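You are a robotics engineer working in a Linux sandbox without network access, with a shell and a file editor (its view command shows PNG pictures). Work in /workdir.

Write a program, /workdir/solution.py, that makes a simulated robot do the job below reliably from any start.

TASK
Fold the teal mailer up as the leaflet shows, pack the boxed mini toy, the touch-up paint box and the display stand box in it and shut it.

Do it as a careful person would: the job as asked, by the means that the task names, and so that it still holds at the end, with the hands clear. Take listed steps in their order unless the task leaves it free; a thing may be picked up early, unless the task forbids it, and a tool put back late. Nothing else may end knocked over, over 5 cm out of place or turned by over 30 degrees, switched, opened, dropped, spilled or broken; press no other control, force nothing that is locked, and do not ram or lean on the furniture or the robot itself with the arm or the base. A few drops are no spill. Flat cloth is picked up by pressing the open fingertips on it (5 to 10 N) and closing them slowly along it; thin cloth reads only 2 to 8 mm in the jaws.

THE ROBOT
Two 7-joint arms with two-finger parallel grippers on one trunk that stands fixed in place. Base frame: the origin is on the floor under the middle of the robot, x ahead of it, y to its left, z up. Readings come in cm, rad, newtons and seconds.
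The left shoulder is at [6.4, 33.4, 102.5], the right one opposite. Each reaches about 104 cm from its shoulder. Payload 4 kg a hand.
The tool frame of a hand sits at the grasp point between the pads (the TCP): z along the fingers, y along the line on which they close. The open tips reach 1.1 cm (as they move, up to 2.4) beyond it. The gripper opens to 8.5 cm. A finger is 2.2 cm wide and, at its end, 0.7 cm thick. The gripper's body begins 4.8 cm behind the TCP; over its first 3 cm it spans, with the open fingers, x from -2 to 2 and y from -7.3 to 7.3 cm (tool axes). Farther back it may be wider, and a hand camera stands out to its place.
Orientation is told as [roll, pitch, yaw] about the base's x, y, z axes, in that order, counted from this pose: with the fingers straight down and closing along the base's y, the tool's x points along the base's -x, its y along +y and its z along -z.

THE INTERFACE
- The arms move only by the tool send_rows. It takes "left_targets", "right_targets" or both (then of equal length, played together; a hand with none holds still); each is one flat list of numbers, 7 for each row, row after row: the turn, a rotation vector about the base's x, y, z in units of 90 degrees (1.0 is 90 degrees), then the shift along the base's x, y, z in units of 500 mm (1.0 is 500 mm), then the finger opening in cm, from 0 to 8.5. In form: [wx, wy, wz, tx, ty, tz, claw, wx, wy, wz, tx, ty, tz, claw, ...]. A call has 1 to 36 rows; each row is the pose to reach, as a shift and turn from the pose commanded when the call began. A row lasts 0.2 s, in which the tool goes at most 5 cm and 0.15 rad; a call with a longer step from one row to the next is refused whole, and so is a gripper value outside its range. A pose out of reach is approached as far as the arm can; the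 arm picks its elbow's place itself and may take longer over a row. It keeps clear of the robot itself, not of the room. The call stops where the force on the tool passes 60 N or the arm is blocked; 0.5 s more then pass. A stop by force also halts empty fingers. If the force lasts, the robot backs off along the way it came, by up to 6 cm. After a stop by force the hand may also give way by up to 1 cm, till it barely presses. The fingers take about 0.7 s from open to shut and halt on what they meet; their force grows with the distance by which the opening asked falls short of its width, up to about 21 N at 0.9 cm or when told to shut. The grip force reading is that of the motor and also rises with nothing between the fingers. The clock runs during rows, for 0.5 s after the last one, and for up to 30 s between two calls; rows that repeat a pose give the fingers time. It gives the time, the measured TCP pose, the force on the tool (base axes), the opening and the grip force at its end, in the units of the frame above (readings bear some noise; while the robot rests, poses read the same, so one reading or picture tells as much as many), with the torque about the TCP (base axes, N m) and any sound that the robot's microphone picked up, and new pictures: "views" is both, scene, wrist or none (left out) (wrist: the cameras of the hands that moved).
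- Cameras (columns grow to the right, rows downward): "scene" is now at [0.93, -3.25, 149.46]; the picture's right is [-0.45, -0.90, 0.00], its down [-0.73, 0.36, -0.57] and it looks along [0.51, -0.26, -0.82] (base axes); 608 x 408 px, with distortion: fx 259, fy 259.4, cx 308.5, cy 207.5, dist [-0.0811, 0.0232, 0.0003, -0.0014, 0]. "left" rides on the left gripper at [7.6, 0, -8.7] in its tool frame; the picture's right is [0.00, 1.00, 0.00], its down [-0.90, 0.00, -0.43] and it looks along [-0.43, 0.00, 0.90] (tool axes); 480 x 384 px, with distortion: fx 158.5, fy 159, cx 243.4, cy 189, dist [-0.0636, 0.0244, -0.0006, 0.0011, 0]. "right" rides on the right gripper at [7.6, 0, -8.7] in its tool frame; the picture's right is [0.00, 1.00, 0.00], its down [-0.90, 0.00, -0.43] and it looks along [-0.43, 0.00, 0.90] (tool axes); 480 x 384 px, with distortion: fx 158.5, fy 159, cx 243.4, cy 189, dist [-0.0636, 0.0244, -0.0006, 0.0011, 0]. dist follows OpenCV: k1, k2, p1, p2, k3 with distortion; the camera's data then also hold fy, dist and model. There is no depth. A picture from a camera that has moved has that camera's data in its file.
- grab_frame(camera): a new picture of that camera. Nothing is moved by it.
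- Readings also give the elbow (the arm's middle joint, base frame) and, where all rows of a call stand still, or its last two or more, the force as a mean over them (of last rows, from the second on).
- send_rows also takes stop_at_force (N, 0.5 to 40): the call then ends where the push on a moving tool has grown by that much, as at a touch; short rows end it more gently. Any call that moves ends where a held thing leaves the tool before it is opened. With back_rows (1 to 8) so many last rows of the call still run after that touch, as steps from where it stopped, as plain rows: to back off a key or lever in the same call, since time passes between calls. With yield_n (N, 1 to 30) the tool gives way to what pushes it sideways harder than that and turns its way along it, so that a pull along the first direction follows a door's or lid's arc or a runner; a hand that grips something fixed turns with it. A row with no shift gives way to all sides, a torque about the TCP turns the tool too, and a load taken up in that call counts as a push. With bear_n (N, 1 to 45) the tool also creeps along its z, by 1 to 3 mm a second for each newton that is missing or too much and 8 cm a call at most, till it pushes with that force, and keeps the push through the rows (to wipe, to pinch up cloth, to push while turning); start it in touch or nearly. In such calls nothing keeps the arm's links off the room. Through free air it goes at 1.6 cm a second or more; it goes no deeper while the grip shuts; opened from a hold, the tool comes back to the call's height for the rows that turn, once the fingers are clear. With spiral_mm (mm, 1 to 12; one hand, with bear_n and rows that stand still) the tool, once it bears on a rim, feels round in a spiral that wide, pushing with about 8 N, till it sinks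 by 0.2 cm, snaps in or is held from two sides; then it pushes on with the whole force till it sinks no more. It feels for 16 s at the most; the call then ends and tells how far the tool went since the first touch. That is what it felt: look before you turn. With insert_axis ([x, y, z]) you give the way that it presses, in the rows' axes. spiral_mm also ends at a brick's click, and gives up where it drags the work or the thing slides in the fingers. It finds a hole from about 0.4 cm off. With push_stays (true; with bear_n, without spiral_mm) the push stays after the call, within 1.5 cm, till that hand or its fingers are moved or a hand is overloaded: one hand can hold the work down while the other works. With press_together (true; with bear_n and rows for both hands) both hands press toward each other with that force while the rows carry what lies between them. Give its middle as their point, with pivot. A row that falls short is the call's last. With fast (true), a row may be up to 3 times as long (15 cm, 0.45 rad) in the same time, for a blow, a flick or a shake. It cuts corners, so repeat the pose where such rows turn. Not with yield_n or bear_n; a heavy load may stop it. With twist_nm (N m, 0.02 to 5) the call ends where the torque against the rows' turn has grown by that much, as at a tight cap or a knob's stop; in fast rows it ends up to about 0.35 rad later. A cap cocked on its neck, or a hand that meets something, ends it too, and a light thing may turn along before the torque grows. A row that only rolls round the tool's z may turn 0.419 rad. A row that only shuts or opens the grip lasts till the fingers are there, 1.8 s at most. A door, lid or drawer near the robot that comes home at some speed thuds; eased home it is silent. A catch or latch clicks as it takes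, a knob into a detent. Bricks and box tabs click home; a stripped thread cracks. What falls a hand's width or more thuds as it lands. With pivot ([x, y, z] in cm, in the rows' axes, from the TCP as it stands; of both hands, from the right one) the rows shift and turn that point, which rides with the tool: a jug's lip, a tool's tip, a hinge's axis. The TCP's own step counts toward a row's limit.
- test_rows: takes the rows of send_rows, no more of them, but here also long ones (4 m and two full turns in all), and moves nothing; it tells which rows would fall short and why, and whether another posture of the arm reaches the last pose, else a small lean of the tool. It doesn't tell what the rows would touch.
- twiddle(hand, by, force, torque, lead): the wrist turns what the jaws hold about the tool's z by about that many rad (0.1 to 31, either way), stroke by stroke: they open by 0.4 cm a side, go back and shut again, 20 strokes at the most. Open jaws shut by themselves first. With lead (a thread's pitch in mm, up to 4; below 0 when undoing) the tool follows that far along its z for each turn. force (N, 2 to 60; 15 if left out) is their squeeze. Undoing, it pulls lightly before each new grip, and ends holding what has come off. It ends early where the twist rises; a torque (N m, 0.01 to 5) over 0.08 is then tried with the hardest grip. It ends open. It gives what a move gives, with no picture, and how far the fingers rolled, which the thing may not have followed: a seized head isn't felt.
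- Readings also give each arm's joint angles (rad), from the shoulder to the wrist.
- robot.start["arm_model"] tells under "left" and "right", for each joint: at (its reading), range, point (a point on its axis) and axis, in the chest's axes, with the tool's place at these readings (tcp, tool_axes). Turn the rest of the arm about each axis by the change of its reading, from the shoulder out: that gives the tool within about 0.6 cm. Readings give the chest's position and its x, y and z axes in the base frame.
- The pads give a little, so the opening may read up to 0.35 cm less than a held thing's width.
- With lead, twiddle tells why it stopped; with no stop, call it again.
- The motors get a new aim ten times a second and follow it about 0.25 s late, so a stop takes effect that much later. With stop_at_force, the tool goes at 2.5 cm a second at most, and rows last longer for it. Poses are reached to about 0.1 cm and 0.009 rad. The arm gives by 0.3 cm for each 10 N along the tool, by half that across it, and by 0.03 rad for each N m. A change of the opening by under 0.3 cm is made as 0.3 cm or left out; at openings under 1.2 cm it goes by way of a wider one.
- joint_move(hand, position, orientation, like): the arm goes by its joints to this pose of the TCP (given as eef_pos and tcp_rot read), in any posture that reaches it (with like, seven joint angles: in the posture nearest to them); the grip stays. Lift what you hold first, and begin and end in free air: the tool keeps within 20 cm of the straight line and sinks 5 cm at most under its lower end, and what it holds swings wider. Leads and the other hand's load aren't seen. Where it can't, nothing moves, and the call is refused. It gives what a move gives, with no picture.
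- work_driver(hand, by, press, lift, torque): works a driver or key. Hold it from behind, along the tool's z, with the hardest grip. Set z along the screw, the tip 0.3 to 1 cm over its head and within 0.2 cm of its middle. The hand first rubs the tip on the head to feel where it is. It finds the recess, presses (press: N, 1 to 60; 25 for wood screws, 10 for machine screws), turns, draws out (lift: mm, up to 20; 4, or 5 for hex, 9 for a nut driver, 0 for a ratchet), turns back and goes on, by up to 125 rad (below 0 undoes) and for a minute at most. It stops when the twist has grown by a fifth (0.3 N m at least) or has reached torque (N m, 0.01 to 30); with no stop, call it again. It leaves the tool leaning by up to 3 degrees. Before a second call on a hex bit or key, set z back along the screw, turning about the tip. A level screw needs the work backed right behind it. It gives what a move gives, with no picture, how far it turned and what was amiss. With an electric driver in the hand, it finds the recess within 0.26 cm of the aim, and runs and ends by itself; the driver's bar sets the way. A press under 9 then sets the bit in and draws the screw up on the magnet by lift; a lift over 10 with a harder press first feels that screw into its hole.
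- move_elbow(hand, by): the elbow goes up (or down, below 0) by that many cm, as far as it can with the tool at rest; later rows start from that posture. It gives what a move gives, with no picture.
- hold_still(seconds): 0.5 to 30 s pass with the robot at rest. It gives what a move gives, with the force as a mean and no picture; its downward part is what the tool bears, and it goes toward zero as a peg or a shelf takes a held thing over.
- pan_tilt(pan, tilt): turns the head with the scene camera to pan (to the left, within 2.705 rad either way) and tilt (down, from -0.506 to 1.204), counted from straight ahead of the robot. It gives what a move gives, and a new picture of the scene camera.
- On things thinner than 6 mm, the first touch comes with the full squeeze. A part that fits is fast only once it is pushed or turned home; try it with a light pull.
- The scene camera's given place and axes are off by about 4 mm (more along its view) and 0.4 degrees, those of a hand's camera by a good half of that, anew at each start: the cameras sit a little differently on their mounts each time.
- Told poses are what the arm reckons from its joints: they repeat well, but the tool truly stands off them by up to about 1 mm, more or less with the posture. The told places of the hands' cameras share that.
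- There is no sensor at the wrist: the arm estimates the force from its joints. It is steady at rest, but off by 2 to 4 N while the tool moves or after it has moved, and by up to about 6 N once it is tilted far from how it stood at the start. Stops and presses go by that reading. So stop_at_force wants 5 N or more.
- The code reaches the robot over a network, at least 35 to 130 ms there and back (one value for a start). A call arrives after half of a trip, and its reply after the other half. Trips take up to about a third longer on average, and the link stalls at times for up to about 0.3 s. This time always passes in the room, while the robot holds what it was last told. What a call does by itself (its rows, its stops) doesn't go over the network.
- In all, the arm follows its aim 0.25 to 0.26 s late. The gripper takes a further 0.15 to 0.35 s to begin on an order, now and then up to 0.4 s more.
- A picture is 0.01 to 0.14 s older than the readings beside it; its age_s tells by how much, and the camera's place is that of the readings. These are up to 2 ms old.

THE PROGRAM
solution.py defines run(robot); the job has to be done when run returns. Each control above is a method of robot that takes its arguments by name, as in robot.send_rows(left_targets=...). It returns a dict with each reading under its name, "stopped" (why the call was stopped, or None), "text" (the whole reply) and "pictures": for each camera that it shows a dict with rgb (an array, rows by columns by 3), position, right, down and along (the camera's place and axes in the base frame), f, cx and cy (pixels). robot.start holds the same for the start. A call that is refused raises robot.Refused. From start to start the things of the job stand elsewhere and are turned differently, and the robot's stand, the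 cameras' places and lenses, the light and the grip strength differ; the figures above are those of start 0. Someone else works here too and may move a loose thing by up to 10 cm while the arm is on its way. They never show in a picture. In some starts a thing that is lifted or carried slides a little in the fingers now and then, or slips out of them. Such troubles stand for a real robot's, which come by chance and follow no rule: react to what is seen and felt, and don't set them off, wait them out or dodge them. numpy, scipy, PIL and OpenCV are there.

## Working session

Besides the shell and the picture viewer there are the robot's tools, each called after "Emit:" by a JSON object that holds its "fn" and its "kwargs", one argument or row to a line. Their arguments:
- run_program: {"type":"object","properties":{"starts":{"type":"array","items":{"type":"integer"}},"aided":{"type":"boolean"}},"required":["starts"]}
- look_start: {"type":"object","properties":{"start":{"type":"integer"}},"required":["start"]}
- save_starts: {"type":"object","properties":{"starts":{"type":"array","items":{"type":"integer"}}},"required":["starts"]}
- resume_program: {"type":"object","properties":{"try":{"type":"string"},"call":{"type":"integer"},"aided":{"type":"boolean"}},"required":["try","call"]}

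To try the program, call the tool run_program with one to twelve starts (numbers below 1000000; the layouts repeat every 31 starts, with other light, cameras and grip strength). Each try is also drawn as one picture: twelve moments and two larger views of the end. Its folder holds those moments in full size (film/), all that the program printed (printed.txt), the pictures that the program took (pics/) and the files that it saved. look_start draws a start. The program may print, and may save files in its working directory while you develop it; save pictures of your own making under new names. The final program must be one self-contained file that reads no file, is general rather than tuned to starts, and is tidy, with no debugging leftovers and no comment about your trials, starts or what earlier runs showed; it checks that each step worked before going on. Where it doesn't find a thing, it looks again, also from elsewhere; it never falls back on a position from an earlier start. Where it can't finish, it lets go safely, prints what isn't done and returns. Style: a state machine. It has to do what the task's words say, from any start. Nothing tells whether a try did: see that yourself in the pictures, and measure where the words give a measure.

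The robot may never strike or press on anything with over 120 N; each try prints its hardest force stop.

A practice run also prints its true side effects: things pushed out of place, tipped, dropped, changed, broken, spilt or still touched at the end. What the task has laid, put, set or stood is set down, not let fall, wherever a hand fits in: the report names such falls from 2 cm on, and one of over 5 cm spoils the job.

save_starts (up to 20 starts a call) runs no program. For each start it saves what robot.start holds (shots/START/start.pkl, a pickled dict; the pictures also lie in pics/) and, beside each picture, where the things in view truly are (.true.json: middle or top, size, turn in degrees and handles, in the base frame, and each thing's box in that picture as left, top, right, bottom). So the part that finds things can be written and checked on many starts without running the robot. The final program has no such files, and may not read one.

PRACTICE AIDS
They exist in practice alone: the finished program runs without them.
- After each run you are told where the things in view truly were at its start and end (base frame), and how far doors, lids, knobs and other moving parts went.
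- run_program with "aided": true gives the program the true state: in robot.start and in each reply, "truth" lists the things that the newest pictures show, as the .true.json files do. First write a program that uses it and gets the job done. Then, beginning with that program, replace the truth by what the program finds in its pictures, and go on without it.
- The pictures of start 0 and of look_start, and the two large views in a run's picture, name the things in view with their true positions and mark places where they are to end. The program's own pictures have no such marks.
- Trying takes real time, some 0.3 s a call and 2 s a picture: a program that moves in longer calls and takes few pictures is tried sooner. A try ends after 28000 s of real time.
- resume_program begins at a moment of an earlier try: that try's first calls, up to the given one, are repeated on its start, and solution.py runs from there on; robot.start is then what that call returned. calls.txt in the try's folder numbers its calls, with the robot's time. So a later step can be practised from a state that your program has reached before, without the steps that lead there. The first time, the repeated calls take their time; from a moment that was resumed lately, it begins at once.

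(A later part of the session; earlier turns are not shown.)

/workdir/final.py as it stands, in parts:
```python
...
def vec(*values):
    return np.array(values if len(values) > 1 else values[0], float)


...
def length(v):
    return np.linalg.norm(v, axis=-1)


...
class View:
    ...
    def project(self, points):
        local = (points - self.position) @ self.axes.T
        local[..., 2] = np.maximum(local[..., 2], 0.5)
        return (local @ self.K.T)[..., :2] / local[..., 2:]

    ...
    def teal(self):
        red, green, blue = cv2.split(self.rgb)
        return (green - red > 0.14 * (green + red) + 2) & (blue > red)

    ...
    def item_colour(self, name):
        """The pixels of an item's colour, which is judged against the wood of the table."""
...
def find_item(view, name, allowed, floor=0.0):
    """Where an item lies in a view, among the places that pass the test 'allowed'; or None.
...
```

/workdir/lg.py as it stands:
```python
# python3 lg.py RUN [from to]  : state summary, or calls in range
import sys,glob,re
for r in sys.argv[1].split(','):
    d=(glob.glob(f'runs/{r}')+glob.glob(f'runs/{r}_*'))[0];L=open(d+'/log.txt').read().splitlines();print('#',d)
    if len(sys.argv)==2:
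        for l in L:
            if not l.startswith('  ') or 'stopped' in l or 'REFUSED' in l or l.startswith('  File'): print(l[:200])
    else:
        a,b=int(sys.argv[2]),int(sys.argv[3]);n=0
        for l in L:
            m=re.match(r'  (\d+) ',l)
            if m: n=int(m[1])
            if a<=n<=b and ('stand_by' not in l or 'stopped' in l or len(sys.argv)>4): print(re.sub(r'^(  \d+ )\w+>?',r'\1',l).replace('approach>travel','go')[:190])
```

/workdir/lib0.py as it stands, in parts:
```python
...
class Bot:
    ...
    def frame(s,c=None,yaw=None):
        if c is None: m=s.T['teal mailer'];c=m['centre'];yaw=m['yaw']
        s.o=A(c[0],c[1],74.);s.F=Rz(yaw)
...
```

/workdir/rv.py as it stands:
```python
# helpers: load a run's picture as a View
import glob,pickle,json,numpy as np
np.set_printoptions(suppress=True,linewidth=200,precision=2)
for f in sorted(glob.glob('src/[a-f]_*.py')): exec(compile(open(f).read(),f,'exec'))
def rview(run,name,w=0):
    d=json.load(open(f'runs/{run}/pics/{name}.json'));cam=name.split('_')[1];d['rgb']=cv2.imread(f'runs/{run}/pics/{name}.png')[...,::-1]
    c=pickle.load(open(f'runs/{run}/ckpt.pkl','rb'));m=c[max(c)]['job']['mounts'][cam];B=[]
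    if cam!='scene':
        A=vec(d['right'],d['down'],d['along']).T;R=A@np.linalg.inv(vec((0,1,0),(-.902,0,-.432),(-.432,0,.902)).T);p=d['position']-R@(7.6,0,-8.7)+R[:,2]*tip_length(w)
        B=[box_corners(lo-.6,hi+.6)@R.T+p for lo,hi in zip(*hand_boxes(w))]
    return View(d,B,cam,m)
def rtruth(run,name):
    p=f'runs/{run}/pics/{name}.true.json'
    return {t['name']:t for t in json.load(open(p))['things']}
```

Emit:
{"fn": "run_program", "kwargs": {
  "starts": [0,1,2,3,4,5],
  "aided": true
}}

```text
start 0: the program ran to its end; ended at 1011 s after 432 calls; force stops 0; side effects: none; picture: runs/044_start0/film.png
truly, at the start (base frame, cm): teal mailer middle [60.0, -27.0, 74.1], turned -29.0 degrees; boxed mini toy middle [52.9, 3.1, 75.3], turned 132.0 degrees; teal mailer inside top [60.2, -26.7, 74.3], turned -29.0 degrees; touch-up paint box middle [85.6, -38.0, 74.9], turned -147.0 degrees; display stand box middle [96.9, -29.0, 74.8], turned -135.0 degrees; teal mailer front wall middle [55.4, -35.1, 74.1], turned to 0.0 degrees (shut 90.0, open 0.0); teal mailer left front ear middle [45.3, -29.2, 74.1], turned to -0.0 degrees (shut 90.0, open 0.0); teal mailer right front ear middle [65.7, -40.8, 74.1], turned to -0.0 degrees (shut 90.0, open 0.0); teal mailer left inner wall middle [43.1, -17.5, 74.1], turned to 0.0 degrees (shut 90.0, open 0.0); teal mailer left wall top middle [46.1, -19.2, 74.1], turned to 0.0 degrees (shut 90.0, open 0.0); teal mailer left back ear middle [54.3, -13.3, 74.1], turned to 0.0 degrees (shut 90.0, open 0.0); teal mailer left lid wing middle [59.9, -5.7, 74.1], turned to 0.0 degrees (shut 90.0, open 0.0); teal mailer left outer wall middle [49.1, -20.9, 74.1], turned to 0.0 degrees (shut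 90.0, open 0.0); teal mailer right outer wall middle [70.9, -33.2, 74.1], turned to 0.0 degrees (shut 90.0, open 0.0); teal mailer right wall top middle [73.9, -34.9, 74.1], turned to 0.0 degrees (shut 90.0, open 0.0); teal mailer right inner wall middle [76.9, -36.6, 74.1], turned to 0.0 degrees (shut 90.0, open 0.0)
truly, at the end (base frame, cm): teal mailer left wall top middle [50.3, -8.3, 80.4], turned to 91.2 degrees (shut 90.0, open 0.0); teal mailer right wall top middle [54.2, -25.9, 80.5], turned to 80.5 degrees (shut 90.0, open 0.0); teal mailer left outer wall middle [50.2, -7.9, 77.3], turned to 89.6 degrees (shut 90.0, open 0.0); teal mailer left lid wing middle [50.5, -9.0, 78.0], turned to 89.0 degrees (shut 90.0, open 0.0); teal mailer left inner wall middle [50.4, -8.6, 77.3], turned to 88.2 degrees (shut 90.0, open 0.0); teal mailer right lid wing middle [54.0, -25.1, 78.0], turned to 89.0 degrees (shut 90.0, open 0.0); teal mailer right outer wall middle [54.3, -26.2, 77.3], turned to 89.6 degrees (shut 90.0, open 0.0); teal mailer right inner wall middle [54.1, -25.5, 77.5], turned to 98.7 degrees (shut 90.0, open 0.0); teal mailer front wall middle [46.2, -18.4, 77.3], turned to 89.1 degrees (shut 90.0, open 0.0); teal mailer tuck flap middle [46.5, -18.3, 77.4], turned to 89.7 degrees (shut 90.0, open 0.0); teal mailer lid middle [52.3, -17.1, 80.3], turned to 89.9 degrees (shut 90.0, open 0.0); teal mailer back wall middle [58.2, -15.7, 77.3], turned to 91.2 degrees (shut 90.0, open 0.0); mailer leaflet middle [85.9, 7.9, 88.2], turned -46.0 degrees; light switch rocker middle [87.2, 16.5, 119.3], turned to 7.0 degrees (shut -7.0, open 7.0)
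truly, parts that move: teal mailer front wall turns from 90 (shut) to 0 (open) degrees: 0 at the start, 0 to 143.8 on the way, 89.1 at the end; teal mailer left front ear turns from 90 (shut) to 0 (open) degrees: -0 at the start, -20.7 to 147.6 on the way, 89.5 at the end; teal mailer right front ear turns from 90 (shut) to 0 (open) degrees: -0 at the start, -20.7 to 151.2 on the way, 89.6 at the end; teal mailer left inner wall turns from 90 (shut) to 0 (open) degrees: 0 at the start, 0 to 104.2 on the way, 88.2 at the end; teal mailer left wall top turns from 90 (shut) to 0 (open) degrees: 0 at the start, -0.2 to 91.2 on the way, 91.2 at the end; teal mailer left back ear turns from 90 (shut) to 0 (open) degrees: 0 at the start, -42.8 to 141.6 on the way, 89.5 at the end; teal mailer left lid wing turns from 90 (shut) to 0 (open) degrees: 0 at the start, 0 to 143.2 on the way, 89 at the end; teal mailer left outer wall turns from 90 (shut) to 0 (open) degrees: 0 at the start, 0 to 90.4 on the way, 89.6 at the end
pack: the display stand box has moved
pack: the display stand box has moved
pack: the display stand box has moved
The mailer is folded, packed and shut.

start 1: the program ran to its end; ended at 645 s after 280 calls; force stops 0; side effects: none; picture: runs/044_start1/film.png
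truly, at the start (base frame, cm): teal mailer middle [53.7, 1.0, 74.1], turned -31.0 degrees; boxed mini toy middle [56.6, 34.8, 75.3], turned 51.0 degrees; teal mailer inside top [53.9, 1.4, 74.3], turned -31.0 degrees; touch-up paint box middle [81.0, 3.5, 74.9], turned 146.0 degrees; display stand box middle [86.0, -4.8, 74.8], turned 8.0 degrees; teal mailer left lid wing middle [54.1, 22.4, 74.1], turned to 0.0 degrees (shut 90.0, open 0.0); teal mailer left back ear middle [48.3, 14.9, 74.1], turned to 0.0 degrees (shut 90.0, open 0.0); teal mailer lid middle [63.1, 16.9, 74.1], turned to -0.0 degrees (shut 90.0, open 0.0); teal mailer back wall middle [58.4, 9.0, 74.1], turned to -0.0 degrees (shut 90.0, open 0.0); teal mailer left wall top middle [39.9, 9.2, 74.1], turned to 0.0 degrees (shut 90.0, open 0.0); teal mailer left outer wall middle [42.9, 7.4, 74.1], turned to 0.0 degrees (shut 90.0, open 0.0); teal mailer left inner wall middle [37.0, 10.9, 74.1], turned to 0.0 degrees (shut 90.0, open 0.0); teal mailer tuck flap middle [67.6, 24.4, 74.1], turned to -0.0 degrees (shut 90.0, open 0.0); teal mailer front wall middle [49.0, -6.9, 74.1], turned to 0.0 degrees (shut 90.0, open 0.0); teal mailer left front ear middle [38.9, -0.9, 74.1], turned to -0.0 degrees (shut 90.0, open 0.0); teal mailer right lid wing middle [72.2, 11.6, 74.1], turned to 0.0 degrees (shut 90.0, open 0.0)
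truly, at the end (base frame, cm): teal mailer middle [53.5, 6.8, 74.2], turned -63.0 degrees; boxed mini toy middle [56.6, 34.8, 75.3], turned 51.0 degrees; teal mailer inside top [53.9, 7.0, 74.3], turned -63.0 degrees; touch-up paint box middle [73.1, -16.9, 74.9], turned 140.0 degrees; display stand box middle [69.0, -25.7, 74.8], turned -28.0 degrees; teal mailer left lid wing middle [56.7, 20.3, 86.2], turned to 1.4 degrees (shut 90.0, open 0.0); teal mailer left inner wall middle [44.7, 24.1, 74.1], turned to 0.1 degrees (shut 90.0, open 0.0); teal mailer left back ear middle [53.0, 17.1, 77.7], turned to 81.0 degrees (shut 90.0, open 0.0); teal mailer right front ear middle [54.0, -3.3, 77.7], turned to 84.8 degrees (shut 90.0, open 0.0); teal mailer left wall top middle [46.2, 21.0, 74.2], turned to -0.1 degrees (shut 90.0, open 0.0); teal mailer left outer wall middle [47.8, 17.9, 74.2], turned to 0.0 degrees (shut 90.0, open 0.0); teal mailer right inner wall middle [62.3, -10.5, 74.2], turned to 0.2 degrees (shut 90.0, open 0.0); teal mailer left front ear middle [45.6, 13.1, 77.7], turned to 85.0 degrees (shut 90.0, open 0.0); teal mailer right wall top middle [60.8, -7.4, 74.2], turned to -0.2 degrees (shut 90.0, open 0.0); teal mailer right outer wall middle [59.2, -4.3, 74.2], turned to 0.0 degrees (shut 90.0, open 0.0); teal mailer tuck flap middle [63.3, 11.8, 94.6], turned to -0.0 degrees (shut 90.0, open 0.0)
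truly, parts that move: teal mailer left lid wing turns from 90 (shut) to 0 (open) degrees: 0 at the start, 0 to 1.5 on the way, 1.4 at the end; teal mailer left back ear turns from 90 (shut) to 0 (open) degrees: 0 at the start, -35.5 to 139.8 on the way, 81 at the end; teal mailer lid turns from 90 (shut) to 0 (open) degrees: -0 at the start, -0.3 to 1.1 on the way, 0.2 at the end; teal mailer back wall turns from 90 (shut) to 0 (open) degrees: -0 at the start, -0 to 150.3 on the way, 76.4 at the end; teal mailer left wall top turns from 90 (shut) to 0 (open) degrees: 0 at the start, -0.3 to 0 on the way, -0.1 at the end; teal mailer left outer wall turns from 90 (shut) to 0 (open) degrees: 0 at the start, 0 to 2.1 on the way, 0 at the end; teal mailer left inner wall turns from 90 (shut) to 0 (open) degrees: 0 at the start, 0 to 0.3 on the way, 0.1 at the end; teal mailer tuck flap turns from 90 (shut) to 0 (open) degrees: -0 at the start, -0 to -0 on the way, -0 at the end
side walls: a hand fell short of its goal
side walls: a hand fell short of its goal
side walls: a hand fell short of its goal
side walls: a hand fell short of its goal
side walls: a hand fell short of its goal
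side walls: a hand fell short of its goal
side walls: a hand fell short of its goal
recovering: a hand fell short of its goal
Not done: side walls, pack, lid place, wings, flap, shut

start 2: the program ran to its end; ended at 878 s after 388 calls; force stops 0; side effects: none; picture: runs/044_start2/film.png
truly, at the start (base frame, cm): teal mailer middle [58.3, -6.7, 74.1], turned -53.0 degrees; boxed mini toy middle [55.7, 23.8, 75.3], turned -139.0 degrees; teal mailer inside top [58.6, -6.4, 74.3], turned -53.0 degrees; touch-up paint box middle [82.2, -23.7, 74.9], turned 87.0 degrees; display stand box middle [91.8, -11.9, 74.8], turned -106.0 degrees; teal mailer right front ear middle [58.2, -21.6, 74.1], turned to -0.0 degrees (shut 90.0, open 0.0); teal mailer front wall middle [51.0, -12.3, 74.1], turned to 0.0 degrees (shut 90.0, open 0.0); teal mailer left inner wall middle [46.5, 8.8, 74.1], turned to 0.0 degrees (shut 90.0, open 0.0); teal mailer right outer wall middle [65.9, -16.6, 74.1], turned to 0.0 degrees (shut 90.0, open 0.0); teal mailer right wall top middle [68.0, -19.3, 74.1], turned to 0.0 degrees (shut 90.0, open 0.0); teal mailer left wall top middle [48.6, 6.0, 74.1], turned to 0.0 degrees (shut 90.0, open 0.0); teal mailer left back ear middle [58.5, 8.2, 74.1], turned to 0.0 degrees (shut 90.0, open 0.0); teal mailer left front ear middle [43.9, -2.9, 74.1], turned to -0.0 degrees (shut 90.0, open 0.0); teal mailer right inner wall middle [70.1, -22.1, 74.1], turned to 0.0 degrees (shut 90.0, open 0.0); teal mailer left outer wall middle [50.7, 3.3, 74.1], turned to 0.0 degrees (shut 90.0, open 0.0); teal mailer left lid wing middle [66.6, 13.0, 74.1], turned to 0.0 degrees (shut 90.0, open 0.0)
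truly, at the end (base frame, cm): teal mailer left wall top middle [50.1, 4.2, 80.4], turned to 92.3 degrees (shut 90.0, open 0.0); teal mailer right wall top middle [56.1, -12.8, 80.5], turned to 80.6 degrees (shut 90.0, open 0.0); teal mailer left outer wall middle [50.0, 4.5, 77.3], turned to 89.6 degrees (shut 90.0, open 0.0); teal mailer left lid wing middle [50.4, 3.5, 77.9], turned to 89.0 degrees (shut 90.0, open 0.0); teal mailer left inner wall middle [50.2, 3.8, 77.3], turned to 87.0 degrees (shut 90.0, open 0.0); teal mailer right outer wall middle [56.2, -13.1, 77.3], turned to 89.6 degrees (shut 90.0, open 0.0); teal mailer right lid wing middle [55.8, -12.1, 77.9], turned to 89.1 degrees (shut 90.0, open 0.0); teal mailer right inner wall middle [56.0, -12.5, 77.5], turned to 98.6 degrees (shut 90.0, open 0.0); teal mailer front wall middle [47.2, -6.4, 77.3], turned to 89.2 degrees (shut 90.0, open 0.0); teal mailer lid middle [53.1, -4.3, 80.2], turned to 90.9 degrees (shut 90.0, open 0.0); teal mailer back wall middle [58.8, -2.3, 77.3], turned to 91.2 degrees (shut 90.0, open 0.0); mailer leaflet middle [85.7, 22.8, 88.2], turned -44.0 degrees
truly, parts that move: teal mailer right front ear turns from 90 (shut) to 0 (open) degrees: -0 at the start, -19.9 to 148.2 on the way, 89.6 at the end; teal mailer front wall turns from 90 (shut) to 0 (open) degrees: 0 at the start, 0 to 143.5 on the way, 89.2 at the end; teal mailer left inner wall turns from 90 (shut) to 0 (open) degrees: 0 at the start, 0 to 109.6 on the way, 87 at the end; teal mailer right outer wall turns from 90 (shut) to 0 (open) degrees: 0 at the start, 0 to 90.4 on the way, 89.6 at the end; teal mailer right wall top turns from 90 (shut) to 0 (open) degrees: 0 at the start, -0.4 to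 97.3 on the way, 80.6 at the end; teal mailer left wall top turns from 90 (shut) to 0 (open) degrees: 0 at the start, -0.3 to 92.3 on the way, 92.3 at the end; teal mailer left back ear turns from 90 (shut) to 0 (open) degrees: 0 at the start, -51.9 to 140.5 on the way, 89.5 at the end; teal mailer left front ear turns from 90 (shut) to 0 (open) degrees: -0 at the start, -19.9 to 150.5 on the way, 89.6 at the end
The mailer is folded, packed and shut.

start 3: the program ran to its end; ended at 822 s after 340 calls; force stops 0; side effects: none; picture: runs/044_start3/film.png
truly, at the start (base frame, cm): teal mailer middle [55.7, -9.2, 74.1], turned -52.0 degrees; boxed mini toy middle [49.4, 18.5, 75.3], turned 152.0 degrees; teal mailer inside top [56.0, -9.0, 74.3], turned -52.0 degrees; touch-up paint box middle [89.2, -6.7, 74.9], turned -165.0 degrees; display stand box middle [80.3, -19.5, 74.8], turned 36.0 degrees; teal mailer left lid wing middle [64.0, 10.5, 74.1], turned to 0.0 degrees (shut 90.0, open 0.0); teal mailer left back ear middle [55.8, 5.7, 74.1], turned to 0.0 degrees (shut 90.0, open 0.0); teal mailer left inner wall middle [43.8, 6.2, 74.1], turned to 0.0 degrees (shut 90.0, open 0.0); teal mailer left wall top middle [45.9, 3.5, 74.1], turned to 0.0 degrees (shut 90.0, open 0.0); teal mailer right front ear middle [55.5, -24.1, 74.1], turned to -0.0 degrees (shut 90.0, open 0.0); teal mailer left outer wall middle [48.1, 0.7, 74.1], turned to 0.0 degrees (shut 90.0, open 0.0); teal mailer front wall middle [48.3, -14.8, 74.1], turned to 0.0 degrees (shut 90.0, open 0.0); mailer leaflet middle [86.0, 21.5, 88.2], turned -45.0 degrees; teal mailer lid middle [70.3, 2.0, 74.1], turned to -0.0 degrees (shut 90.0, open 0.0); teal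 mailer back wall middle [63.1, -3.5, 74.1], turned to -0.0 degrees (shut 90.0, open 0.0); teal mailer right outer wall middle [63.3, -19.1, 74.1], turned to 0.0 degrees (shut 90.0, open 0.0)
truly, at the end (base frame, cm): teal mailer left wall top middle [50.8, 5.2, 80.5], turned to 79.9 degrees (shut 90.0, open 0.0); teal mailer right wall top middle [58.0, -11.3, 80.5], turned to 83.3 degrees (shut 90.0, open 0.0); teal mailer left outer wall middle [50.7, 5.5, 77.3], turned to 89.6 degrees (shut 90.0, open 0.0); teal mailer left lid wing middle [51.1, 4.5, 78.0], turned to 89.0 degrees (shut 90.0, open 0.0); teal mailer left inner wall middle [51.0, 4.9, 77.5], turned to 99.4 degrees (shut 90.0, open 0.0); teal mailer right outer wall middle [58.2, -11.6, 77.3], turned to 89.6 degrees (shut 90.0, open 0.0); teal mailer right lid wing middle [57.7, -10.6, 78.0], turned to 89.0 degrees (shut 90.0, open 0.0); teal mailer right inner wall middle [57.9, -11.0, 77.4], turned to 96.0 degrees (shut 90.0, open 0.0); teal mailer front wall middle [48.8, -5.5, 77.3], turned to 89.2 degrees (shut 90.0, open 0.0); teal mailer tuck flap middle [49.0, -5.4, 77.4], turned to 89.6 degrees (shut 90.0, open 0.0); teal mailer lid middle [54.5, -3.0, 80.3], turned to 90.0 degrees (shut 90.0, open 0.0); teal mailer back wall middle [60.0, -0.6, 77.3], turned to 91.2 degrees (shut 90.0, open 0.0); mailer leaflet middle [86.0, 21.5, 88.2], turned -45.0 degrees
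truly, parts that move: teal mailer left lid wing turns from 90 (shut) to 0 (open) degrees: 0 at the start, 0 to 144.7 on the way, 89 at the end; teal mailer left back ear turns from 90 (shut) to 0 (open) degrees: 0 at the start, -32 to 143.7 on the way, 89.5 at the end; teal mailer left inner wall turns from 90 (shut) to 0 (open) degrees: 0 at the start, 0 to 110.4 on the way, 99.4 at the end; teal mailer left wall top turns from 90 (shut) to 0 (open) degrees: 0 at the start, -0.3 to 80 on the way, 79.9 at the end; teal mailer right front ear turns from 90 (shut) to 0 (open) degrees: -0 at the start, -19.4 to 150.5 on the way, 89.5 at the end; teal mailer left outer wall turns from 90 (shut) to 0 (open) degrees: 0 at the start, 0 to 90.4 on the way, 89.6 at the end; teal mailer front wall turns from 90 (shut) to 0 (open) degrees: 0 at the start, 0 to 143.4 on the way, 89.2 at the end; teal mailer lid turns from 90 (shut) to 0 (open) degrees: -0 at the start, -5.5 to 90 on the way, 90 at the end
The mailer is folded, packed and shut.

start 4: the program ran to its end; ended at 809 s after 393 calls; force stops 0; side effects: none; picture: runs/044_start4/film.png
truly, at the start (base frame, cm): teal mailer middle [53.2, -8.2, 74.1], turned -42.0 degrees; boxed mini toy middle [55.3, 23.3, 75.3], turned 146.0 degrees; teal mailer inside top [53.5, -7.9, 74.3], turned -42.0 degrees; touch-up paint box middle [88.6, -17.1, 74.9], turned -111.0 degrees; display stand box middle [72.8, -29.2, 74.8], turned 90.0 degrees; teal mailer right front ear middle [55.9, -22.9, 74.1], turned to -0.0 degrees (shut 90.0, open 0.0); teal mailer front wall middle [47.0, -15.2, 74.1], turned to 0.0 degrees (shut 90.0, open 0.0); teal mailer left back ear middle [50.5, 6.4, 74.1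], turned to 0.0 degrees (shut 90.0, open 0.0); teal mailer left inner wall middle [38.7, 4.7, 74.1], turned to 0.0 degrees (shut 90.0, open 0.0); teal mailer left wall top middle [41.2, 2.4, 74.1], turned to 0.0 degrees (shut 90.0, open 0.0); teal mailer left outer wall middle [43.8, 0.1, 74.1], turned to 0.0 degrees (shut 90.0, open 0.0); teal mailer left lid wing middle [57.6, 12.6, 74.1], turned to 0.0 degrees (shut 90.0, open 0.0); teal mailer right outer wall middle [62.5, -16.5, 74.1], turned to 0.0 degrees (shut 90.0, open 0.0); teal mailer right wall top middle [65.2, -18.8, 74.1], turned to 0.0 degrees (shut 90.0, open 0.0); teal mailer right inner wall middle [67.7, -21.1, 74.1], turned to 0.0 degrees (shut 90.0, open 0.0); teal mailer left front ear middle [38.3, -7.3, 74.1], turned to -0.0 degrees (shut 90.0, open 0.0)
truly, at the end (base frame, cm): teal mailer middle [50.4, -10.0, 74.1], turned -75.0 degrees; boxed mini toy middle [55.3, 23.3, 75.3], turned 146.0 degrees; teal mailer inside top [50.8, -9.9, 74.3], turned -75.0 degrees; touch-up paint box middle [81.4, -16.2, 74.9], turned -77.0 degrees; display stand box middle [72.8, -29.2, 74.8], turned 90.0 degrees; teal mailer left lid wing middle [53.7, 1.7, 86.5], turned to 1.4 degrees (shut 90.0, open 0.0); teal mailer left wall top middle [48.1, -1.3, 80.5], turned to 79.9 degrees (shut 90.0, open 0.0); teal mailer right wall top middle [52.8, -18.7, 80.5], turned to 80.8 degrees (shut 90.0, open 0.0); teal mailer left outer wall middle [48.0, -1.0, 77.3], turned to 89.6 degrees (shut 90.0, open 0.0); teal mailer left inner wall middle [48.2, -1.7, 77.5], turned to 99.4 degrees (shut 90.0, open 0.0); teal mailer tuck flap middle [56.5, -8.4, 95.2], turned to 0.0 degrees (shut 90.0, open 0.0); teal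 mailer right lid wing middle [59.1, -18.6, 86.5], turned to 1.3 degrees (shut 90.0, open 0.0); teal mailer right outer wall middle [52.9, -19.1, 77.3], turned to 89.6 degrees (shut 90.0, open 0.0); teal mailer right inner wall middle [52.7, -18.4, 77.5], turned to 98.5 degrees (shut 90.0, open 0.0); teal mailer lid middle [56.5, -8.4, 86.4], turned to 0.6 degrees (shut 90.0, open 0.0); teal mailer front wall middle [44.5, -11.6, 77.3], turned to 89.9 degrees (shut 90.0, open 0.0)
truly, parts that move: teal mailer right front ear turns from 90 (shut) to 0 (open) degrees: -0 at the start, -23.2 to 151.5 on the way, 89.6 at the end; teal mailer front wall turns from 90 (shut) to 0 (open) degrees: 0 at the start, 0 to 144.7 on the way, 89.9 at the end; teal mailer left back ear turns from 90 (shut) to 0 (open) degrees: 0 at the start, -39 to 140.9 on the way, 89.5 at the end; teal mailer left inner wall turns from 90 (shut) to 0 (open) degrees: 0 at the start, 0 to 110.7 on the way, 99.4 at the end; teal mailer left wall top turns from 90 (shut) to 0 (open) degrees: 0 at the start, -0.2 to 79.9 on the way, 79.9 at the end; teal mailer left outer wall turns from 90 (shut) to 0 (open) degrees: 0 at the start, 0 to 90.4 on the way, 89.6 at the end; teal mailer left lid wing turns from 90 (shut) to 0 (open) degrees: 0 at the start, 0 to 1.5 on the way, 1.4 at the end; teal mailer right outer wall turns from 90 (shut) to 0 (open) degrees: 0 at the start, 0 to 90.3 on the way, 89.6 at the end
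pack: the display stand box has moved
pack: the display stand box has moved
pack: the display stand box has moved
pack: the display stand box has moved
pack: the display stand box has moved
pack: the display stand box has moved
pack: the display stand box has moved
pack: the display stand box has moved
pack: the display stand box has moved
pack: the display stand box has moved
pack: the display stand box has moved
pack: the display stand box has moved
pack: the display stand box has moved
pack: the display stand box has moved
pack: the display stand box has moved
Not done: pack, lid place, wings, flap, shut

start 5: the program ran to its end; ended at 376 s after 140 calls; force stops 0; side effects: none; picture: runs/044_start5/film.png
truly, at the start (base frame, cm): teal mailer middle [57.5, -13.7, 74.1], turned -84.0 degrees; boxed mini toy middle [67.0, 12.6, 75.3], turned -14.0 degrees; teal mailer inside top [57.9, -13.7, 74.3], turned -84.0 degrees; touch-up paint box middle [86.7, -25.9, 74.9], turned -122.0 degrees; display stand box middle [96.4, -22.0, 74.8], turned 49.0 degrees; teal mailer right inner wall middle [59.6, -33.0, 74.1], turned to 0.0 degrees (shut 90.0, open 0.0); teal mailer right wall top middle [59.3, -29.6, 74.1], turned to 0.0 degrees (shut 90.0, open 0.0); teal mailer right front ear middle [49.7, -26.4, 74.1], turned to -0.0 degrees (shut 90.0, open 0.0); teal mailer right outer wall middle [58.9, -26.2, 74.1], turned to 0.0 degrees (shut 90.0, open 0.0); teal mailer left inner wall middle [55.4, 5.6, 74.1], turned to 0.0 degrees (shut 90.0, open 0.0); teal mailer left front ear middle [47.2, -3.0, 74.1], turned to -0.0 degrees (shut 90.0, open 0.0); teal mailer left wall top middle [55.8, 2.2, 74.1], turned to 0.0 degrees (shut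 90.0, open 0.0); teal mailer right back ear middle [67.9, -24.4, 74.1], turned to 0.0 degrees (shut 90.0, open 0.0); teal mailer left outer wall middle [56.2, -1.3, 74.1], turned to 0.0 degrees (shut 90.0, open 0.0); teal mailer front wall middle [48.3, -14.7, 74.1], turned to 0.0 degrees (shut 90.0, open 0.0); teal mailer left back ear middle [65.4, -1.1, 74.1], turned to 0.0 degrees (shut 90.0, open 0.0)
truly, at the end (base frame, cm): teal mailer middle [31.3, 4.7, 74.2], turned -83.0 degrees; boxed mini toy middle [67.0, 12.6, 75.3], turned -14.0 degrees; teal mailer inside top [31.7, 4.7, 74.3], turned -83.0 degrees; touch-up paint box middle [86.7, -25.9, 74.9], turned -122.0 degrees; display stand box middle [77.7, -34.0, 74.8], turned -19.0 degrees; teal mailer right inner wall middle [33.5, -14.6, 74.2], turned to -0.0 degrees (shut 90.0, open 0.0); teal mailer left inner wall middle [29.1, 24.0, 74.1], turned to 0.1 degrees (shut 90.0, open 0.0); teal mailer left wall top middle [29.5, 20.6, 74.1], turned to 0.1 degrees (shut 90.0, open 0.0); teal mailer right wall top middle [33.1, -11.2, 74.2], turned to 0.0 degrees (shut 90.0, open 0.0); teal mailer left outer wall middle [29.9, 17.1, 74.1], turned to -0.3 degrees (shut 90.0, open 0.0); teal mailer right outer wall middle [32.7, -7.7, 74.2], turned to -0.0 degrees (shut 90.0, open 0.0); teal mailer left back ear middle [39.1, 17.4, 74.2], turned to 0.0 degrees (shut 90.0, open 0.0); teal mailer right front ear middle [23.5, -8.0, 74.1], turned to -0.1 degrees (shut 90.0, open 0.0); teal mailer right back ear middle [41.7, -5.9, 74.2], turned to 0.2 degrees (shut 90.0, open 0.0); teal mailer left front ear middle [20.8, 15.3, 74.2], turned to 0.1 degrees (shut 90.0, open 0.0); teal mailer left lid wing middle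 [48.5, 17.3, 74.2], turned to 1.1 degrees (shut 90.0, open 0.0)
truly, parts that move: teal mailer right inner wall turns from 90 (shut) to 0 (open) degrees: 0 at the start, 0 to 0 on the way, -0 at the end; teal mailer right wall top turns from 90 (shut) to 0 (open) degrees: 0 at the start, 0 to 0 on the way, 0 at the end; teal mailer right front ear turns from 90 (shut) to 0 (open) degrees: -0 at the start, -0.1 to -0 on the way, -0.1 at the end; teal mailer right outer wall turns from 90 (shut) to 0 (open) degrees: 0 at the start, -0.1 to 0.1 on the way, -0 at the end; teal mailer left inner wall turns from 90 (shut) to 0 (open) degrees: 0 at the start, 0 to 0.1 on the way, 0.1 at the end; teal mailer left front ear turns from 90 (shut) to 0 (open) degrees: -0 at the start, -0 to 0.1 on the way, 0.1 at the end; teal mailer left wall top turns from 90 (shut) to 0 (open) degrees: 0 at the start, 0 to 0.1 on the way, 0.1 at the end; teal mailer right back ear turns from 90 (shut) to 0 (open) degrees: 0 at the start, 0 to 0.2 on the way, 0.2 at the end
clear the way: a hand fell short of its goal
back crease: a hand fell short of its goal
back crease: a hand fell short of its goal
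back crease: a hand fell short of its goal
back crease: a hand fell short of its goal
back crease: a hand fell short of its goal
Not done: back crease, front wall, work place, back wall, ears, side walls, pack, lid place, wings, flap, shut
```

```bash
cd /workdir
python3 lg.py 044_start1 | cut -c1-170 | head -24; python3 lg.py 044_start5 | cut -c1-170|head -20; python3 lg.py 044_start4 | cut -c1-170 | grep -v '^  '| head -24
```

```text
# runs/044_start1
== survey 0-8 t12 M(53.8 1.2 -30) err[-0.0 0.2] 0.6 fit0.97 mini[-0.2 -0.1]3 paint[0.2 0.1]-2 stand[0.5 0.2]8
== clear the way 8-21 t47 M(53.8 1.2 -30) err[-0.0 0.2] 0.6 fit0.98 mini[-0.2 -0.1]0 stand[0.5 0.2]6 paint[0.3 0.1]-1
== clear the way 21-34 t78 M(53.8 1.2 -30) err[0.0 0.2] 0.7 fit0.98 mini[-0.2 -0.1]3 paint[0.5 0.1]-1 stand[0.5 -0.0]3
== clear the way 34-47 t110 M(53.8 1.2 -30) err[-0.0 0.2] 0.5 fit0.98 mini[-0.2 -0.1]3 paint[0.4 0.1]-1 stand[0.4 -0.1]-12
== overhang 47-58 t128 M(50.1 -2.6 -28) err[-0.0 0.2] 0.3 fit0.98
== overhang 58-68 t142 M(49.6 -3.3 -27) err[0.0 0.1] -0.2 fit0.98
== back crease 68-85 t187 M(49.3 -3.2 -27) err[0.0 0.2] 0.0 fit0.99 back=28/28
== front wall 85-99 t222 M(49.3 -3.1 -27) err[0.0 0.2] 0.2 fit0.98 front=89/85 back=28/28 feR=0/-10 feL=0/-10
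== work place 99-112 t253 M(55.5 2.2 -77) err[-0.1 0.2] 0.4 fit0.97 front=87/85 back=28/28 feR=0/-10 feL=0/-10
  121 back_wall>lift r2 p[18.9 0.2 4.9] F[-0 3 -2] w4.44 stopped in row 2 (right hand): the held thing left the tool; the commanded pose is now the measured one
== back wall 112-127 t296 M(55.1 2.0 -75) err[-0.1 0.2] -0.1 fit0.96 front=86/85 back=89/87 feR=0/-10 beR=0/-15 feL=0/-10 beL=0/-15
  140 ears>lift l2 p[-19.0 0.3 4.7] F[1 2 -1] w4.39 stopped in row 2 (left hand): the held thing left the tool; the commanded pose is now the measured one
== ears 127-146 t347 M(57.4 4.0 -68) err[-0.1 0.2] -0.0 fit0.97 front=87/85 back=80/79 feR=20/9 beR=93/82 feL=0/-10 beL=0/-13
  155 ears>lift l2 p[-19.1 0.3 4.9] F[2 -0 -2] w4.39 stopped in row 2 (left hand): the held thing left the tool; the commanded pose is now the measured one
== ears 146-161 t379 M(57.5 4.0 -68) err[-0.0 0.2] 0.3 fit0.95 front=80/78 back=80/79 feR=104/85 beR=93/82 feL=0/-10 beL=0/-13
  174 ears>lift r2 p[18.7 0.2 4.9] F[-0 2 -0] w4.39 stopped in row 2 (right hand): the held thing left the tool; the commanded pose is now the measured one
== ears 161-180 t426 M(57.4 4.0 -68) err[-0.0 0.1] 0.2 fit0.95 front=80/77 back=77 feR=104/85 beR=93/82 feL=89/85 beL=91/81
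!! side walls 185 Trouble('a hand fell short of its goal')
== side walls 180-185 t440 M(57.4 4.0 -68) err[-0.0 0.1] 0.2 fit0.95 front=80/77 back=77/76 feR=104/85 beR=93/82 beL=91/81 oL=0/-0
  187 recover>let_go l5 p[-20.5 -0.9 2.1] F[2 2 -2] w7.08 stopped in row 4 (left hand): the held thing left the tool; the commanded pose is now the measured one
!! side walls 199 Trouble('a hand fell short of its goal')
== side walls 194-199 t467 M(56.8 4.5 -67) err[-0.1 0.2] -0.0 fit0.95 front=80/77 back=77/76 feR=104/85 beR=93/82 beL=91/81 oL=-1/-0
  201 recover>let_go l5 p[-20.6 -1.0 2.4] F[2 2 -2] w7.13 stopped in row 4 (left hand): the held thing left the tool; the commanded pose is now the measured one
# runs/044_start5
== survey 0-9 t16 M(57.6 -13.6 -84) err[-0.1 0.1] 0.1 fit0.97 mini[0.1 0.1]-3 paint[0.2 0.0]4 stand[-0.4 0.1]-25
!! clear the way 12 Trouble('a hand fell short of its goal')
== clear the way 9-12 t30 M(57.6 -13.6 -84) err[-0.1 0.1] 0.1 fit0.97 mini[0.1 0.1]-3 paint[0.2 0.0]4 stand[-0.0 -0.1]-1
== clear the way 19-32 t72 M(57.6 -13.6 -84) err[-0.1 0.1] 0.1 fit0.97 mini[0.1 0.1]0 paint[0.2 0.0]4 stand[0.5 -0.2]3
== overhang 32-43 t92 M(48.3 -21.9 -90) err[-0.1 0.1] 0.4 fit0.98
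== overhang 43-55 t116 M(33.0 0.7 -87) err[-0.2 0.1] 0.1 fit0.98
!! back crease 60 Trouble('a hand fell short of its goal')
== back crease 55-60 t136 M(33.0 0.7 -87) err[-0.2 0.1] 0.1 fit0.98 back=0/-0
!! back crease 78 Trouble('a hand fell short of its goal')
== back crease 73-78 t193 M(32.6 1.5 -86) err[-0.2 0.0] -0.2 fit0.98 back=-0/-0
!! back crease 94 Trouble('a hand fell short of its goal')
== back crease 89-94 t238 M(32.2 2.5 -86) err[-0.2 -0.1] -0.5 fit0.98 back=-0/-0
!! back crease 110 Trouble('a hand fell short of its goal')
== back crease 105-110 t281 M(32.0 3.3 -85) err[-0.2 0.1] 0.4 fit0.98 back=-0/-0
!! back crease 129 Trouble('a hand fell short of its goal')
== back crease 124-129 t349 M(31.6 4.0 -84) err[-0.1 0.0] -0.1 fit0.98 back=-0/-0
real 587 s
# runs/044_start4
== survey 0-8 t12 M(53.1 -8.2 -41) err[-0.0 -0.0] 0.6 fit0.96 mini[-0.4 -0.1]0 paint[0.1 0.0]-1 stand[0.3 0.0]-1
== clear the way 8-21 t41 M(53.2 -8.2 -41) err[-0.0 -0.0] 0.6 fit0.98 mini[-0.4 -0.1]2 stand[0.3 0.0]-1 paint[0.1 0.0]-1
== overhang 21-32 t60 M(50.5 -14.5 -36) err[-0.0 -0.0] 0.4 fit0.98
== overhang 32-42 t74 M(49.2 -15.8 -35) err[-0.1 0.0] 0.4 fit0.98
== back crease 42-59 t124 M(49.1 -15.7 -34) err[-0.1 0.0] 0.5 fit0.98 back=29/30
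== front wall 59-73 t159 M(49.1 -15.6 -34) err[-0.0 -0.0] -0.1 fit0.98 front=88/85 back=29/29 feR=0/-10 feL=0/-10
== work place 73-94 t205 M(50.8 -10.0 -77) err[-0.1 0.0] 0.4 fit0.95 front=81/80 back=29/29 feR=0/-10 feL=0/-10
== back wall 94-109 t246 M(50.6 -10.1 -75) err[-0.2 0.1] 0.7 fit0.93 front=81/80 back=89/88 feR=0/-10 beR=0/-17 beL=0/-17
== ears 109-128 t297 M(50.8 -10.0 -74) err[-0.1 0.0] 0.5 fit0.95 front=76/75 back=80/79 feR=103/88 beR=94/82 feL=0/-10 beL=0/-17
== ears 128-147 t346 M(50.7 -10.1 -75) err[-0.0 0.0] 0.5 fit0.95 front=79/77 back=81 feR=103/88 beR=94/82 feL=88/87 beL=91/81
== side walls 147-186 t441 M(50.5 -10.0 -75) err[0.0 -0.0] 0.2 fit0.96 front=93/90 back=89/88 feR=103/88 oL=91/90 tL=90/80 iL=90/99
== side walls 186-213 t518 M(50.4 -10.0 -75) err[-0.0 0.0] -0.1 fit0.98 front=92/90 back=90/89 oR=90/90 tR=90/81 tL=90/80 iL=90/99
!! pack 218 Trouble('the display stand box has moved')
== pack 213-218 t528 M(50.4 -10.0 -75) err[-0.0 0.0] -0.0 fit0.98 lid=-0/1 tR=90/81 tL=90/80 iL=90/99 mini[-0.4 -0.1]0 stand[-0.8 -0.3]-54 paint[0.1 0.1]1
!! pack 230 Trouble('the display stand box has moved')
== pack 225-230 t548 M(50.4 -10.0 -75) err[-0.0 0.0] -0.1 fit0.98 lid=-0/1 tR=90/81 tL=90/80 iL=90/99 mini[-0.5 -0.1]0 stand[-0.2 0.1]2 paint[0.1 0.1]2
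!! pack 242 Trouble('the display stand box has moved')
== pack 237-242 t568 M(50.4 -10.0 -75) err[-0.0 -0.0] -0.2 fit0.98 lid=0/1 tR=90/81 tL=90/80 iL=90/99 mini[-0.4 -0.1]-2 stand[-1.1 -0.4]-57 paint[0.0 0.1]2
!! pack 254 Trouble('the display stand box has moved')
== pack 249-254 t589 M(50.4 -10.0 -75) err[-0.0 0.0] -0.3 fit0.98 lid=0/1 tR=90/81 tL=90/80 iL=90/99 mini[-0.4 -0.1]0 stand[-0.1 0.1]3 paint[0.0 0.1]1
!! pack 266 Trouble('the display stand box has moved')
== pack 261-266 t608 M(50.4 -10.0 -75) err[0.0 -0.0] -0.2 fit0.98 lid=-0/1 tR=90/81 tL=90/80 iL=90/99 mini[-0.4 -0.1]2 stand[-1.0 -0.4]-57 paint[0.0 0.1]1
!! pack 278 Trouble('the display stand box has moved')
```

```bash
cd /workdir && python3 lg.py 044_start1 127 146 | cut -c1-150 | grep -v "^==" ; python3 lg.py 044_start1 180 186 | cut -c1-150; python3 lg.py 044_start5 9 12 | cut -c1-150;  python3 lg.py 044_start5 32 61 | cut -c1-150; ls runs/044_start4/pics | sed -n '200,290p' | grep png | tr '\n' ' '
```

```text
# runs/044_start1
  128 pin>go l11 p[-18.9 0.6 10.1] F[1 1 -1] w4.53
  130 pin>go l4 p[-18.9 0.6 1.3] F[1 3 0] w4.53
  131 pin l4 p[-18.9 0.6 0.7] F[-2 -4 37] w4.88
  132 stroke>go r9 p[16.1 11.8 3.2] F[0 3 -0] w0.00
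  133 stroke r23 p[6.1 3.2 3.9] F[1 3 -0] w0.00
  134 stroke>wait r0 p[6.1 3.2 4.0] F[1 3 0] w0.00 l0 p[-18.9 0.6 0.7] F[-2 -4 37] w4.83
  135 stroke r10 p[15.0 2.7 3.5] F[-1 3 0] w0.00
  136 stroke>go r17 p[13.4 -10.9 2.8] F[-0 3 1] w0.00
  137 stroke r16 p[8.4 -2.9 3.0] F[26 1 5] w0.00
  138 stroke>wait r0 p[8.4 -3.0 3.0] F[26 1 5] w0.00 l0 p[-19.7 1.0 0.6] F[-11 -1 33] w4.97
  139 stroke r6 p[15.0 -2.8 2.8] F[0 1 -0] w0.00
  140 lift l2 p[-19.0 0.3 4.7] F[1 2 -1] w4.39 stopped in row 2 (left hand): the held thing left the tool; the commanded pose is now the measured one
  141 lift l1 p[-19.1 0.3 5.0] F[2 2 -2] w4.39
# runs/044_start1
  181 pin>go l11 p[-18.8 0.5 10.1] F[1 3 -1] w4.49
  183 pin>go l4 p[-18.9 0.6 1.3] F[2 1 -0] w4.49
  184 pin l4 p[-18.8 0.6 0.7] F[0 -1 37] w4.81
  185 stroke>go r16 p[13.7 10.0 16.2] F[1 3 -1] w0.00
!! side walls 185 Trouble('a hand fell short of its goal')
== side walls 180-185 t440 M(57.4 4.0 -68) err[-0.0 0.1] 0.2 fit0.95 front=80/77 back=77/76 feR=104/85 beR=93/82 beL=91/81 oL=0/-0
  186 let_go>grip l6 p[-18.7 0.7 0.3] F[4 3 17] w7.89
# runs/044_start5
  10 park>pick>travel r29 p[13.1 34.4 5.3] F[1 1 -1] w8.53
  12 park>pick r11 p[13.5 36.3 3.2] F[3 0 -2] w8.53
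!! clear the way 12 Trouble('a hand fell short of its goal')
== clear the way 9-12 t30 M(57.6 -13.6 -84) err[-0.1 0.1] 0.1 fit0.97 mini[0.1 0.1]-3 paint[0.2 0.0]4 stand[-0.0 -0.1]-1
# runs/044_start5
  33 pin>go r15 p[3.1 3.0 9.9] F[-0 1 -2] w4.00
  35 pin>go r4 p[3.1 2.9 1.4] F[2 1 -1] w4.00
  36 pin r2 p[3.1 3.0 0.9] F[4 -0 8] w4.03
  37  r22 p[11.7 -11.4 0.8] F[-2 6 8] w4.07
  38 lift r2 p[5.2 -0.6 4.0] F[2 2 -2] w4.00
== overhang 32-43 t92 M(48.3 -21.9 -90) err[-0.1 0.1] 0.4 fit0.98
  44 pin>go l13 p[-3.1 3.0 10.0] F[-2 -1 -1] w4.03
  46 pin>go l4 p[-3.1 3.0 1.4] F[-0 -0 -0] w4.03
  47 pin l2 p[-3.1 3.0 0.9] F[-1 -1 6] w4.03
  48  l36 p[-25.2 -14.6 0.8] F[5 1 13] w4.10
  49  l7 p[-29.8 -18.3 0.5] F[0 1 6] w4.00 Q[-0.3 1.0 -0.9 2.5 -0.3 -0.3 1.7]
  50 lift l2 p[-9.4 -2.0 4.0] F[-1 -1 0] w4.00 Q[-0.4 0.9 -0.9 2.5 -0.3 -0.2 1.7]
== overhang 43-55 t116 M(33.0 0.7 -87) err[-0.2 0.1] 0.1 fit0.98
  56 pin>go l20 p[-4.0 10.2 10.0] F[0 -1 0] w0.00
  58 pin>go l4 p[-4.0 10.2 0.8] F[-1 -2 -0] w0.00
  59 pin l4 p[-4.1 10.1 0.3] F[-4 -1 42] w0.00
  60 stroke>go r36 p[5.0 -15.1 -1.2] F[1 0 -2] w0.00
!! back crease 60 Trouble('a hand fell short of its goal')
== back crease 55-60 t136 M(33.0 0.7 -87) err[-0.2 0.1] 0.1 fit0.98 back=0/-0
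  61 let_go>grip r6 p[5.0 -15.0 -1.2] F[1 0 -2] w2.48
320_scene.png 321_right.png 322_left.png 324_right.png 329_scene.png 330_right.png 331_left.png 332_scene.png 333_right.png 334_left.png 336_right.png 341_scene.png 342_right.png 343_left.png 344_scene.png 345_right.png 346_left.png 348_right.png 353_scene.png 354_right.png 355_left.png 356_scene.png 357_right.png 358_left.png 360_right.png 365_scene.png 366_right.png 367_left.png 368_scene.png 369_right.png 370_left.png 372_right.png 377_scene.png 378_right.png 379_left.png 380_scene.png 381_right.png 382_left.png 384_right.png 389_scene.png 390_right.png 391_left.png 392_scene.png 393_right.png 394_left.png 396_right.png 
```

View /workdir/runs/044_start5/film.png

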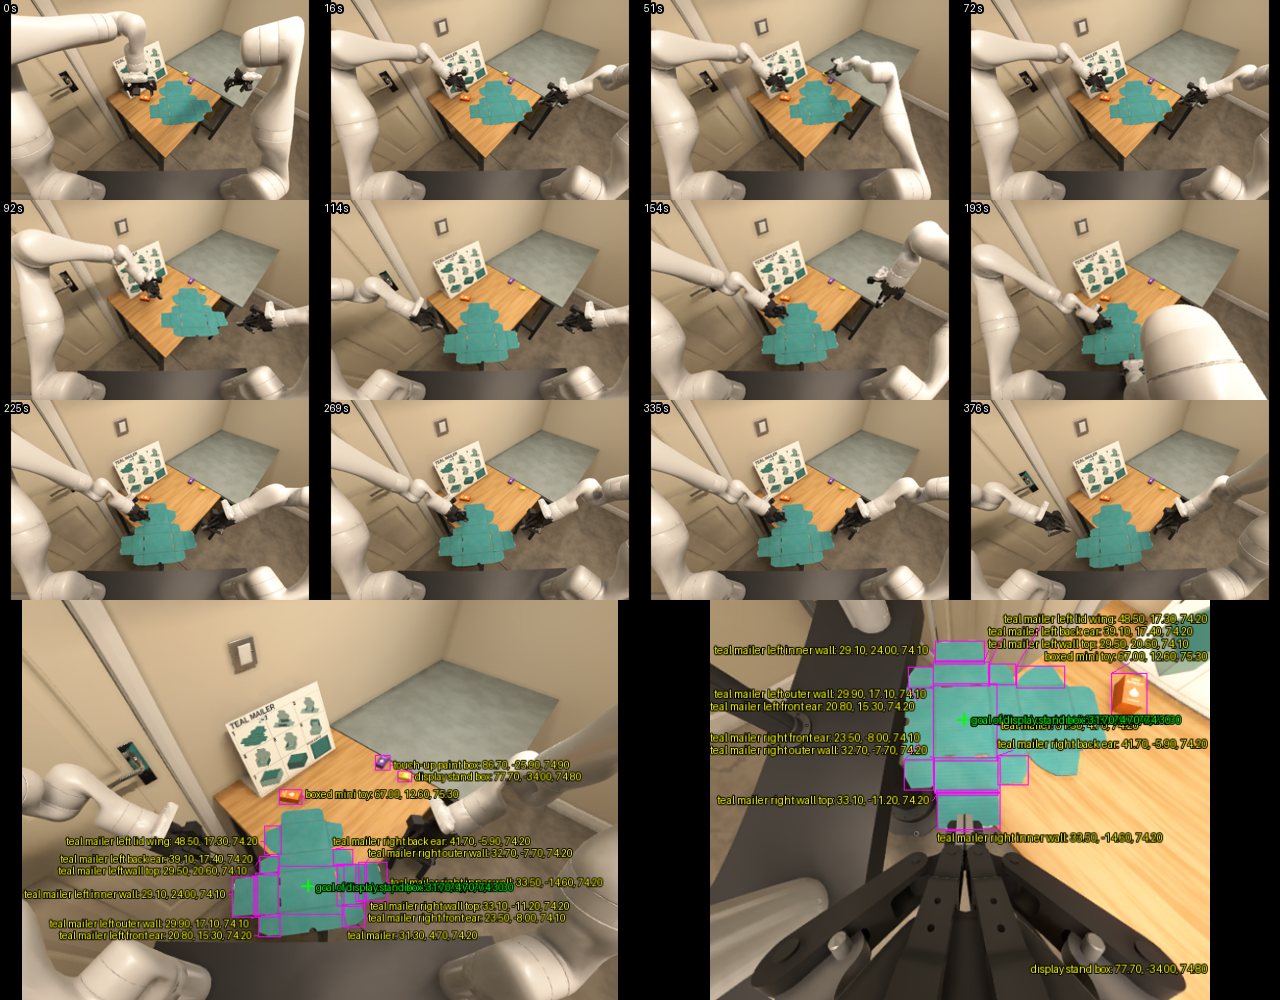

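```bash
cd /workdir && for r in 0 2 3; do grep -h "shut>go\|shut>approach\|shut>wait\|  [0-9]* shut r\|  [0-9]* shut l" runs/044_start$r/log.txt | sed -n '3p;9p' | cut -c1-130; done; grep -h "lock" runs/044_start3/log.txt | sed 's/side_walls>//' | cut -c1-110; cat > t.py <<'E'
from rv import *
out=[]
for nm in ('324_right','336_right'):
    v=rview('044_start4',nm,7);k='display stand box';T=rtruth('044_start4',nm) if 0 else None
    f=find_item(v,k,lambda p:length(p-vec(72.8,-29.2,74))<16);print(f.frame.__dict__['origin'],f.frame.yaw,f[1:])
    c=v.project(vec(72.8,-29.2,75)).astype(int);sl=np.s_[c[1]-40:c[1]+40,c[0]-50:c[0]+50]
    out+=[v.rgb[sl].astype(np.uint8),np.dstack([v.item_colour(k)[sl]*255,v.hidden[sl]*120,v.teal()[sl]*255]).astype(np.uint8)]
cv2.imwrite('tmp/a.png',cv2.resize(np.hstack(out),None,fx=3,fy=3)[...,::-1])
E
python3 t.py
```

```text
  415 shut>approach>travel l26 p[-10.3 -2.0 10.0] F[2 3 -0] w2.99
  422 shut r2 p[2.9 -3.6 8.1] F[0 2 4] w8.14
  374 shut l5 p[-10.3 -2.0 5.4] F[-0 -1 7] w3.12
  380 shut>wait r0 p[2.9 -5.8 5.6] F[-1 1 3] w8.07 l0 p[-10.3 -2.0 5.4] F[2 -0 6] w3.12
  322 shut r5 p[10.3 -1.9 5.5] F[2 -0 11] w3.08
  327 shut l2 p[-3.1 -3.8 8.0] F[-2 1 4] w8.09
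  171 lock l1 p[-9.1 0.0 2.0] F[-2 1 1] w0.91
  172 lock l12 p[-9.1 0.0 1.9] F[-3 -0 1] w0.91
  173 lock>grip l6 p[-9.0 -0.0 2.0] F[-0 -0 1] w3.00
  174 lock l6 p[-9.0 1.0 8.4] F[-0 -1 2] w0.00
  175 lock l6 p[-8.8 1.1 7.0] F[-3 -0 16] w0.00 heard: click, click
  176 lock>wait r0 p[3.6 -6.3 4.0] F[2 2 3] w0.27 l0 p[-8.8 1.1 6.9] F[-3 -0 16] w0.00
  177 lock l2 p[-9.0 1.0 8.5] F[-1 -0 -0] w0.00
  199 lock r1 p[9.0 0.1 2.3] F[-2 1 8] w0.91
  200 lock r12 p[9.0 0.1 2.2] F[-1 -0 6] w0.91 heard: click, click
  201 lock>grip r6 p[9.0 -0.0 2.0] F[-1 0 -0] w3.00
  202 lock r6 p[8.9 1.0 8.4] F[-1 -1 0] w0.00
  203 lock r6 p[8.9 1.0 7.0] F[-0 -5 16] w0.00
  204 lock>wait r0 p[8.9 1.1 7.0] F[-0 -5 16] w0.00 l0 p[-3.7 -6.3 4.1] F[-1 -1 3] w0.27
  205 lock r2 p[8.9 1.0 8.3] F[-0 1 -1] w0.00
[ 71.97 -29.56  74.  ] 32.58660490087675 ((3.6, 5.0, 1.6), np.float64(0.7644924615012497), np.float64(0.9952054228321071), False)
[ 72.68 -29.13  74.  ] 92.47089148858214 ((3.6, 5.0, 1.6), np.float64(0.9545763633890929), np.float64(0.9922779922779923), False)
```

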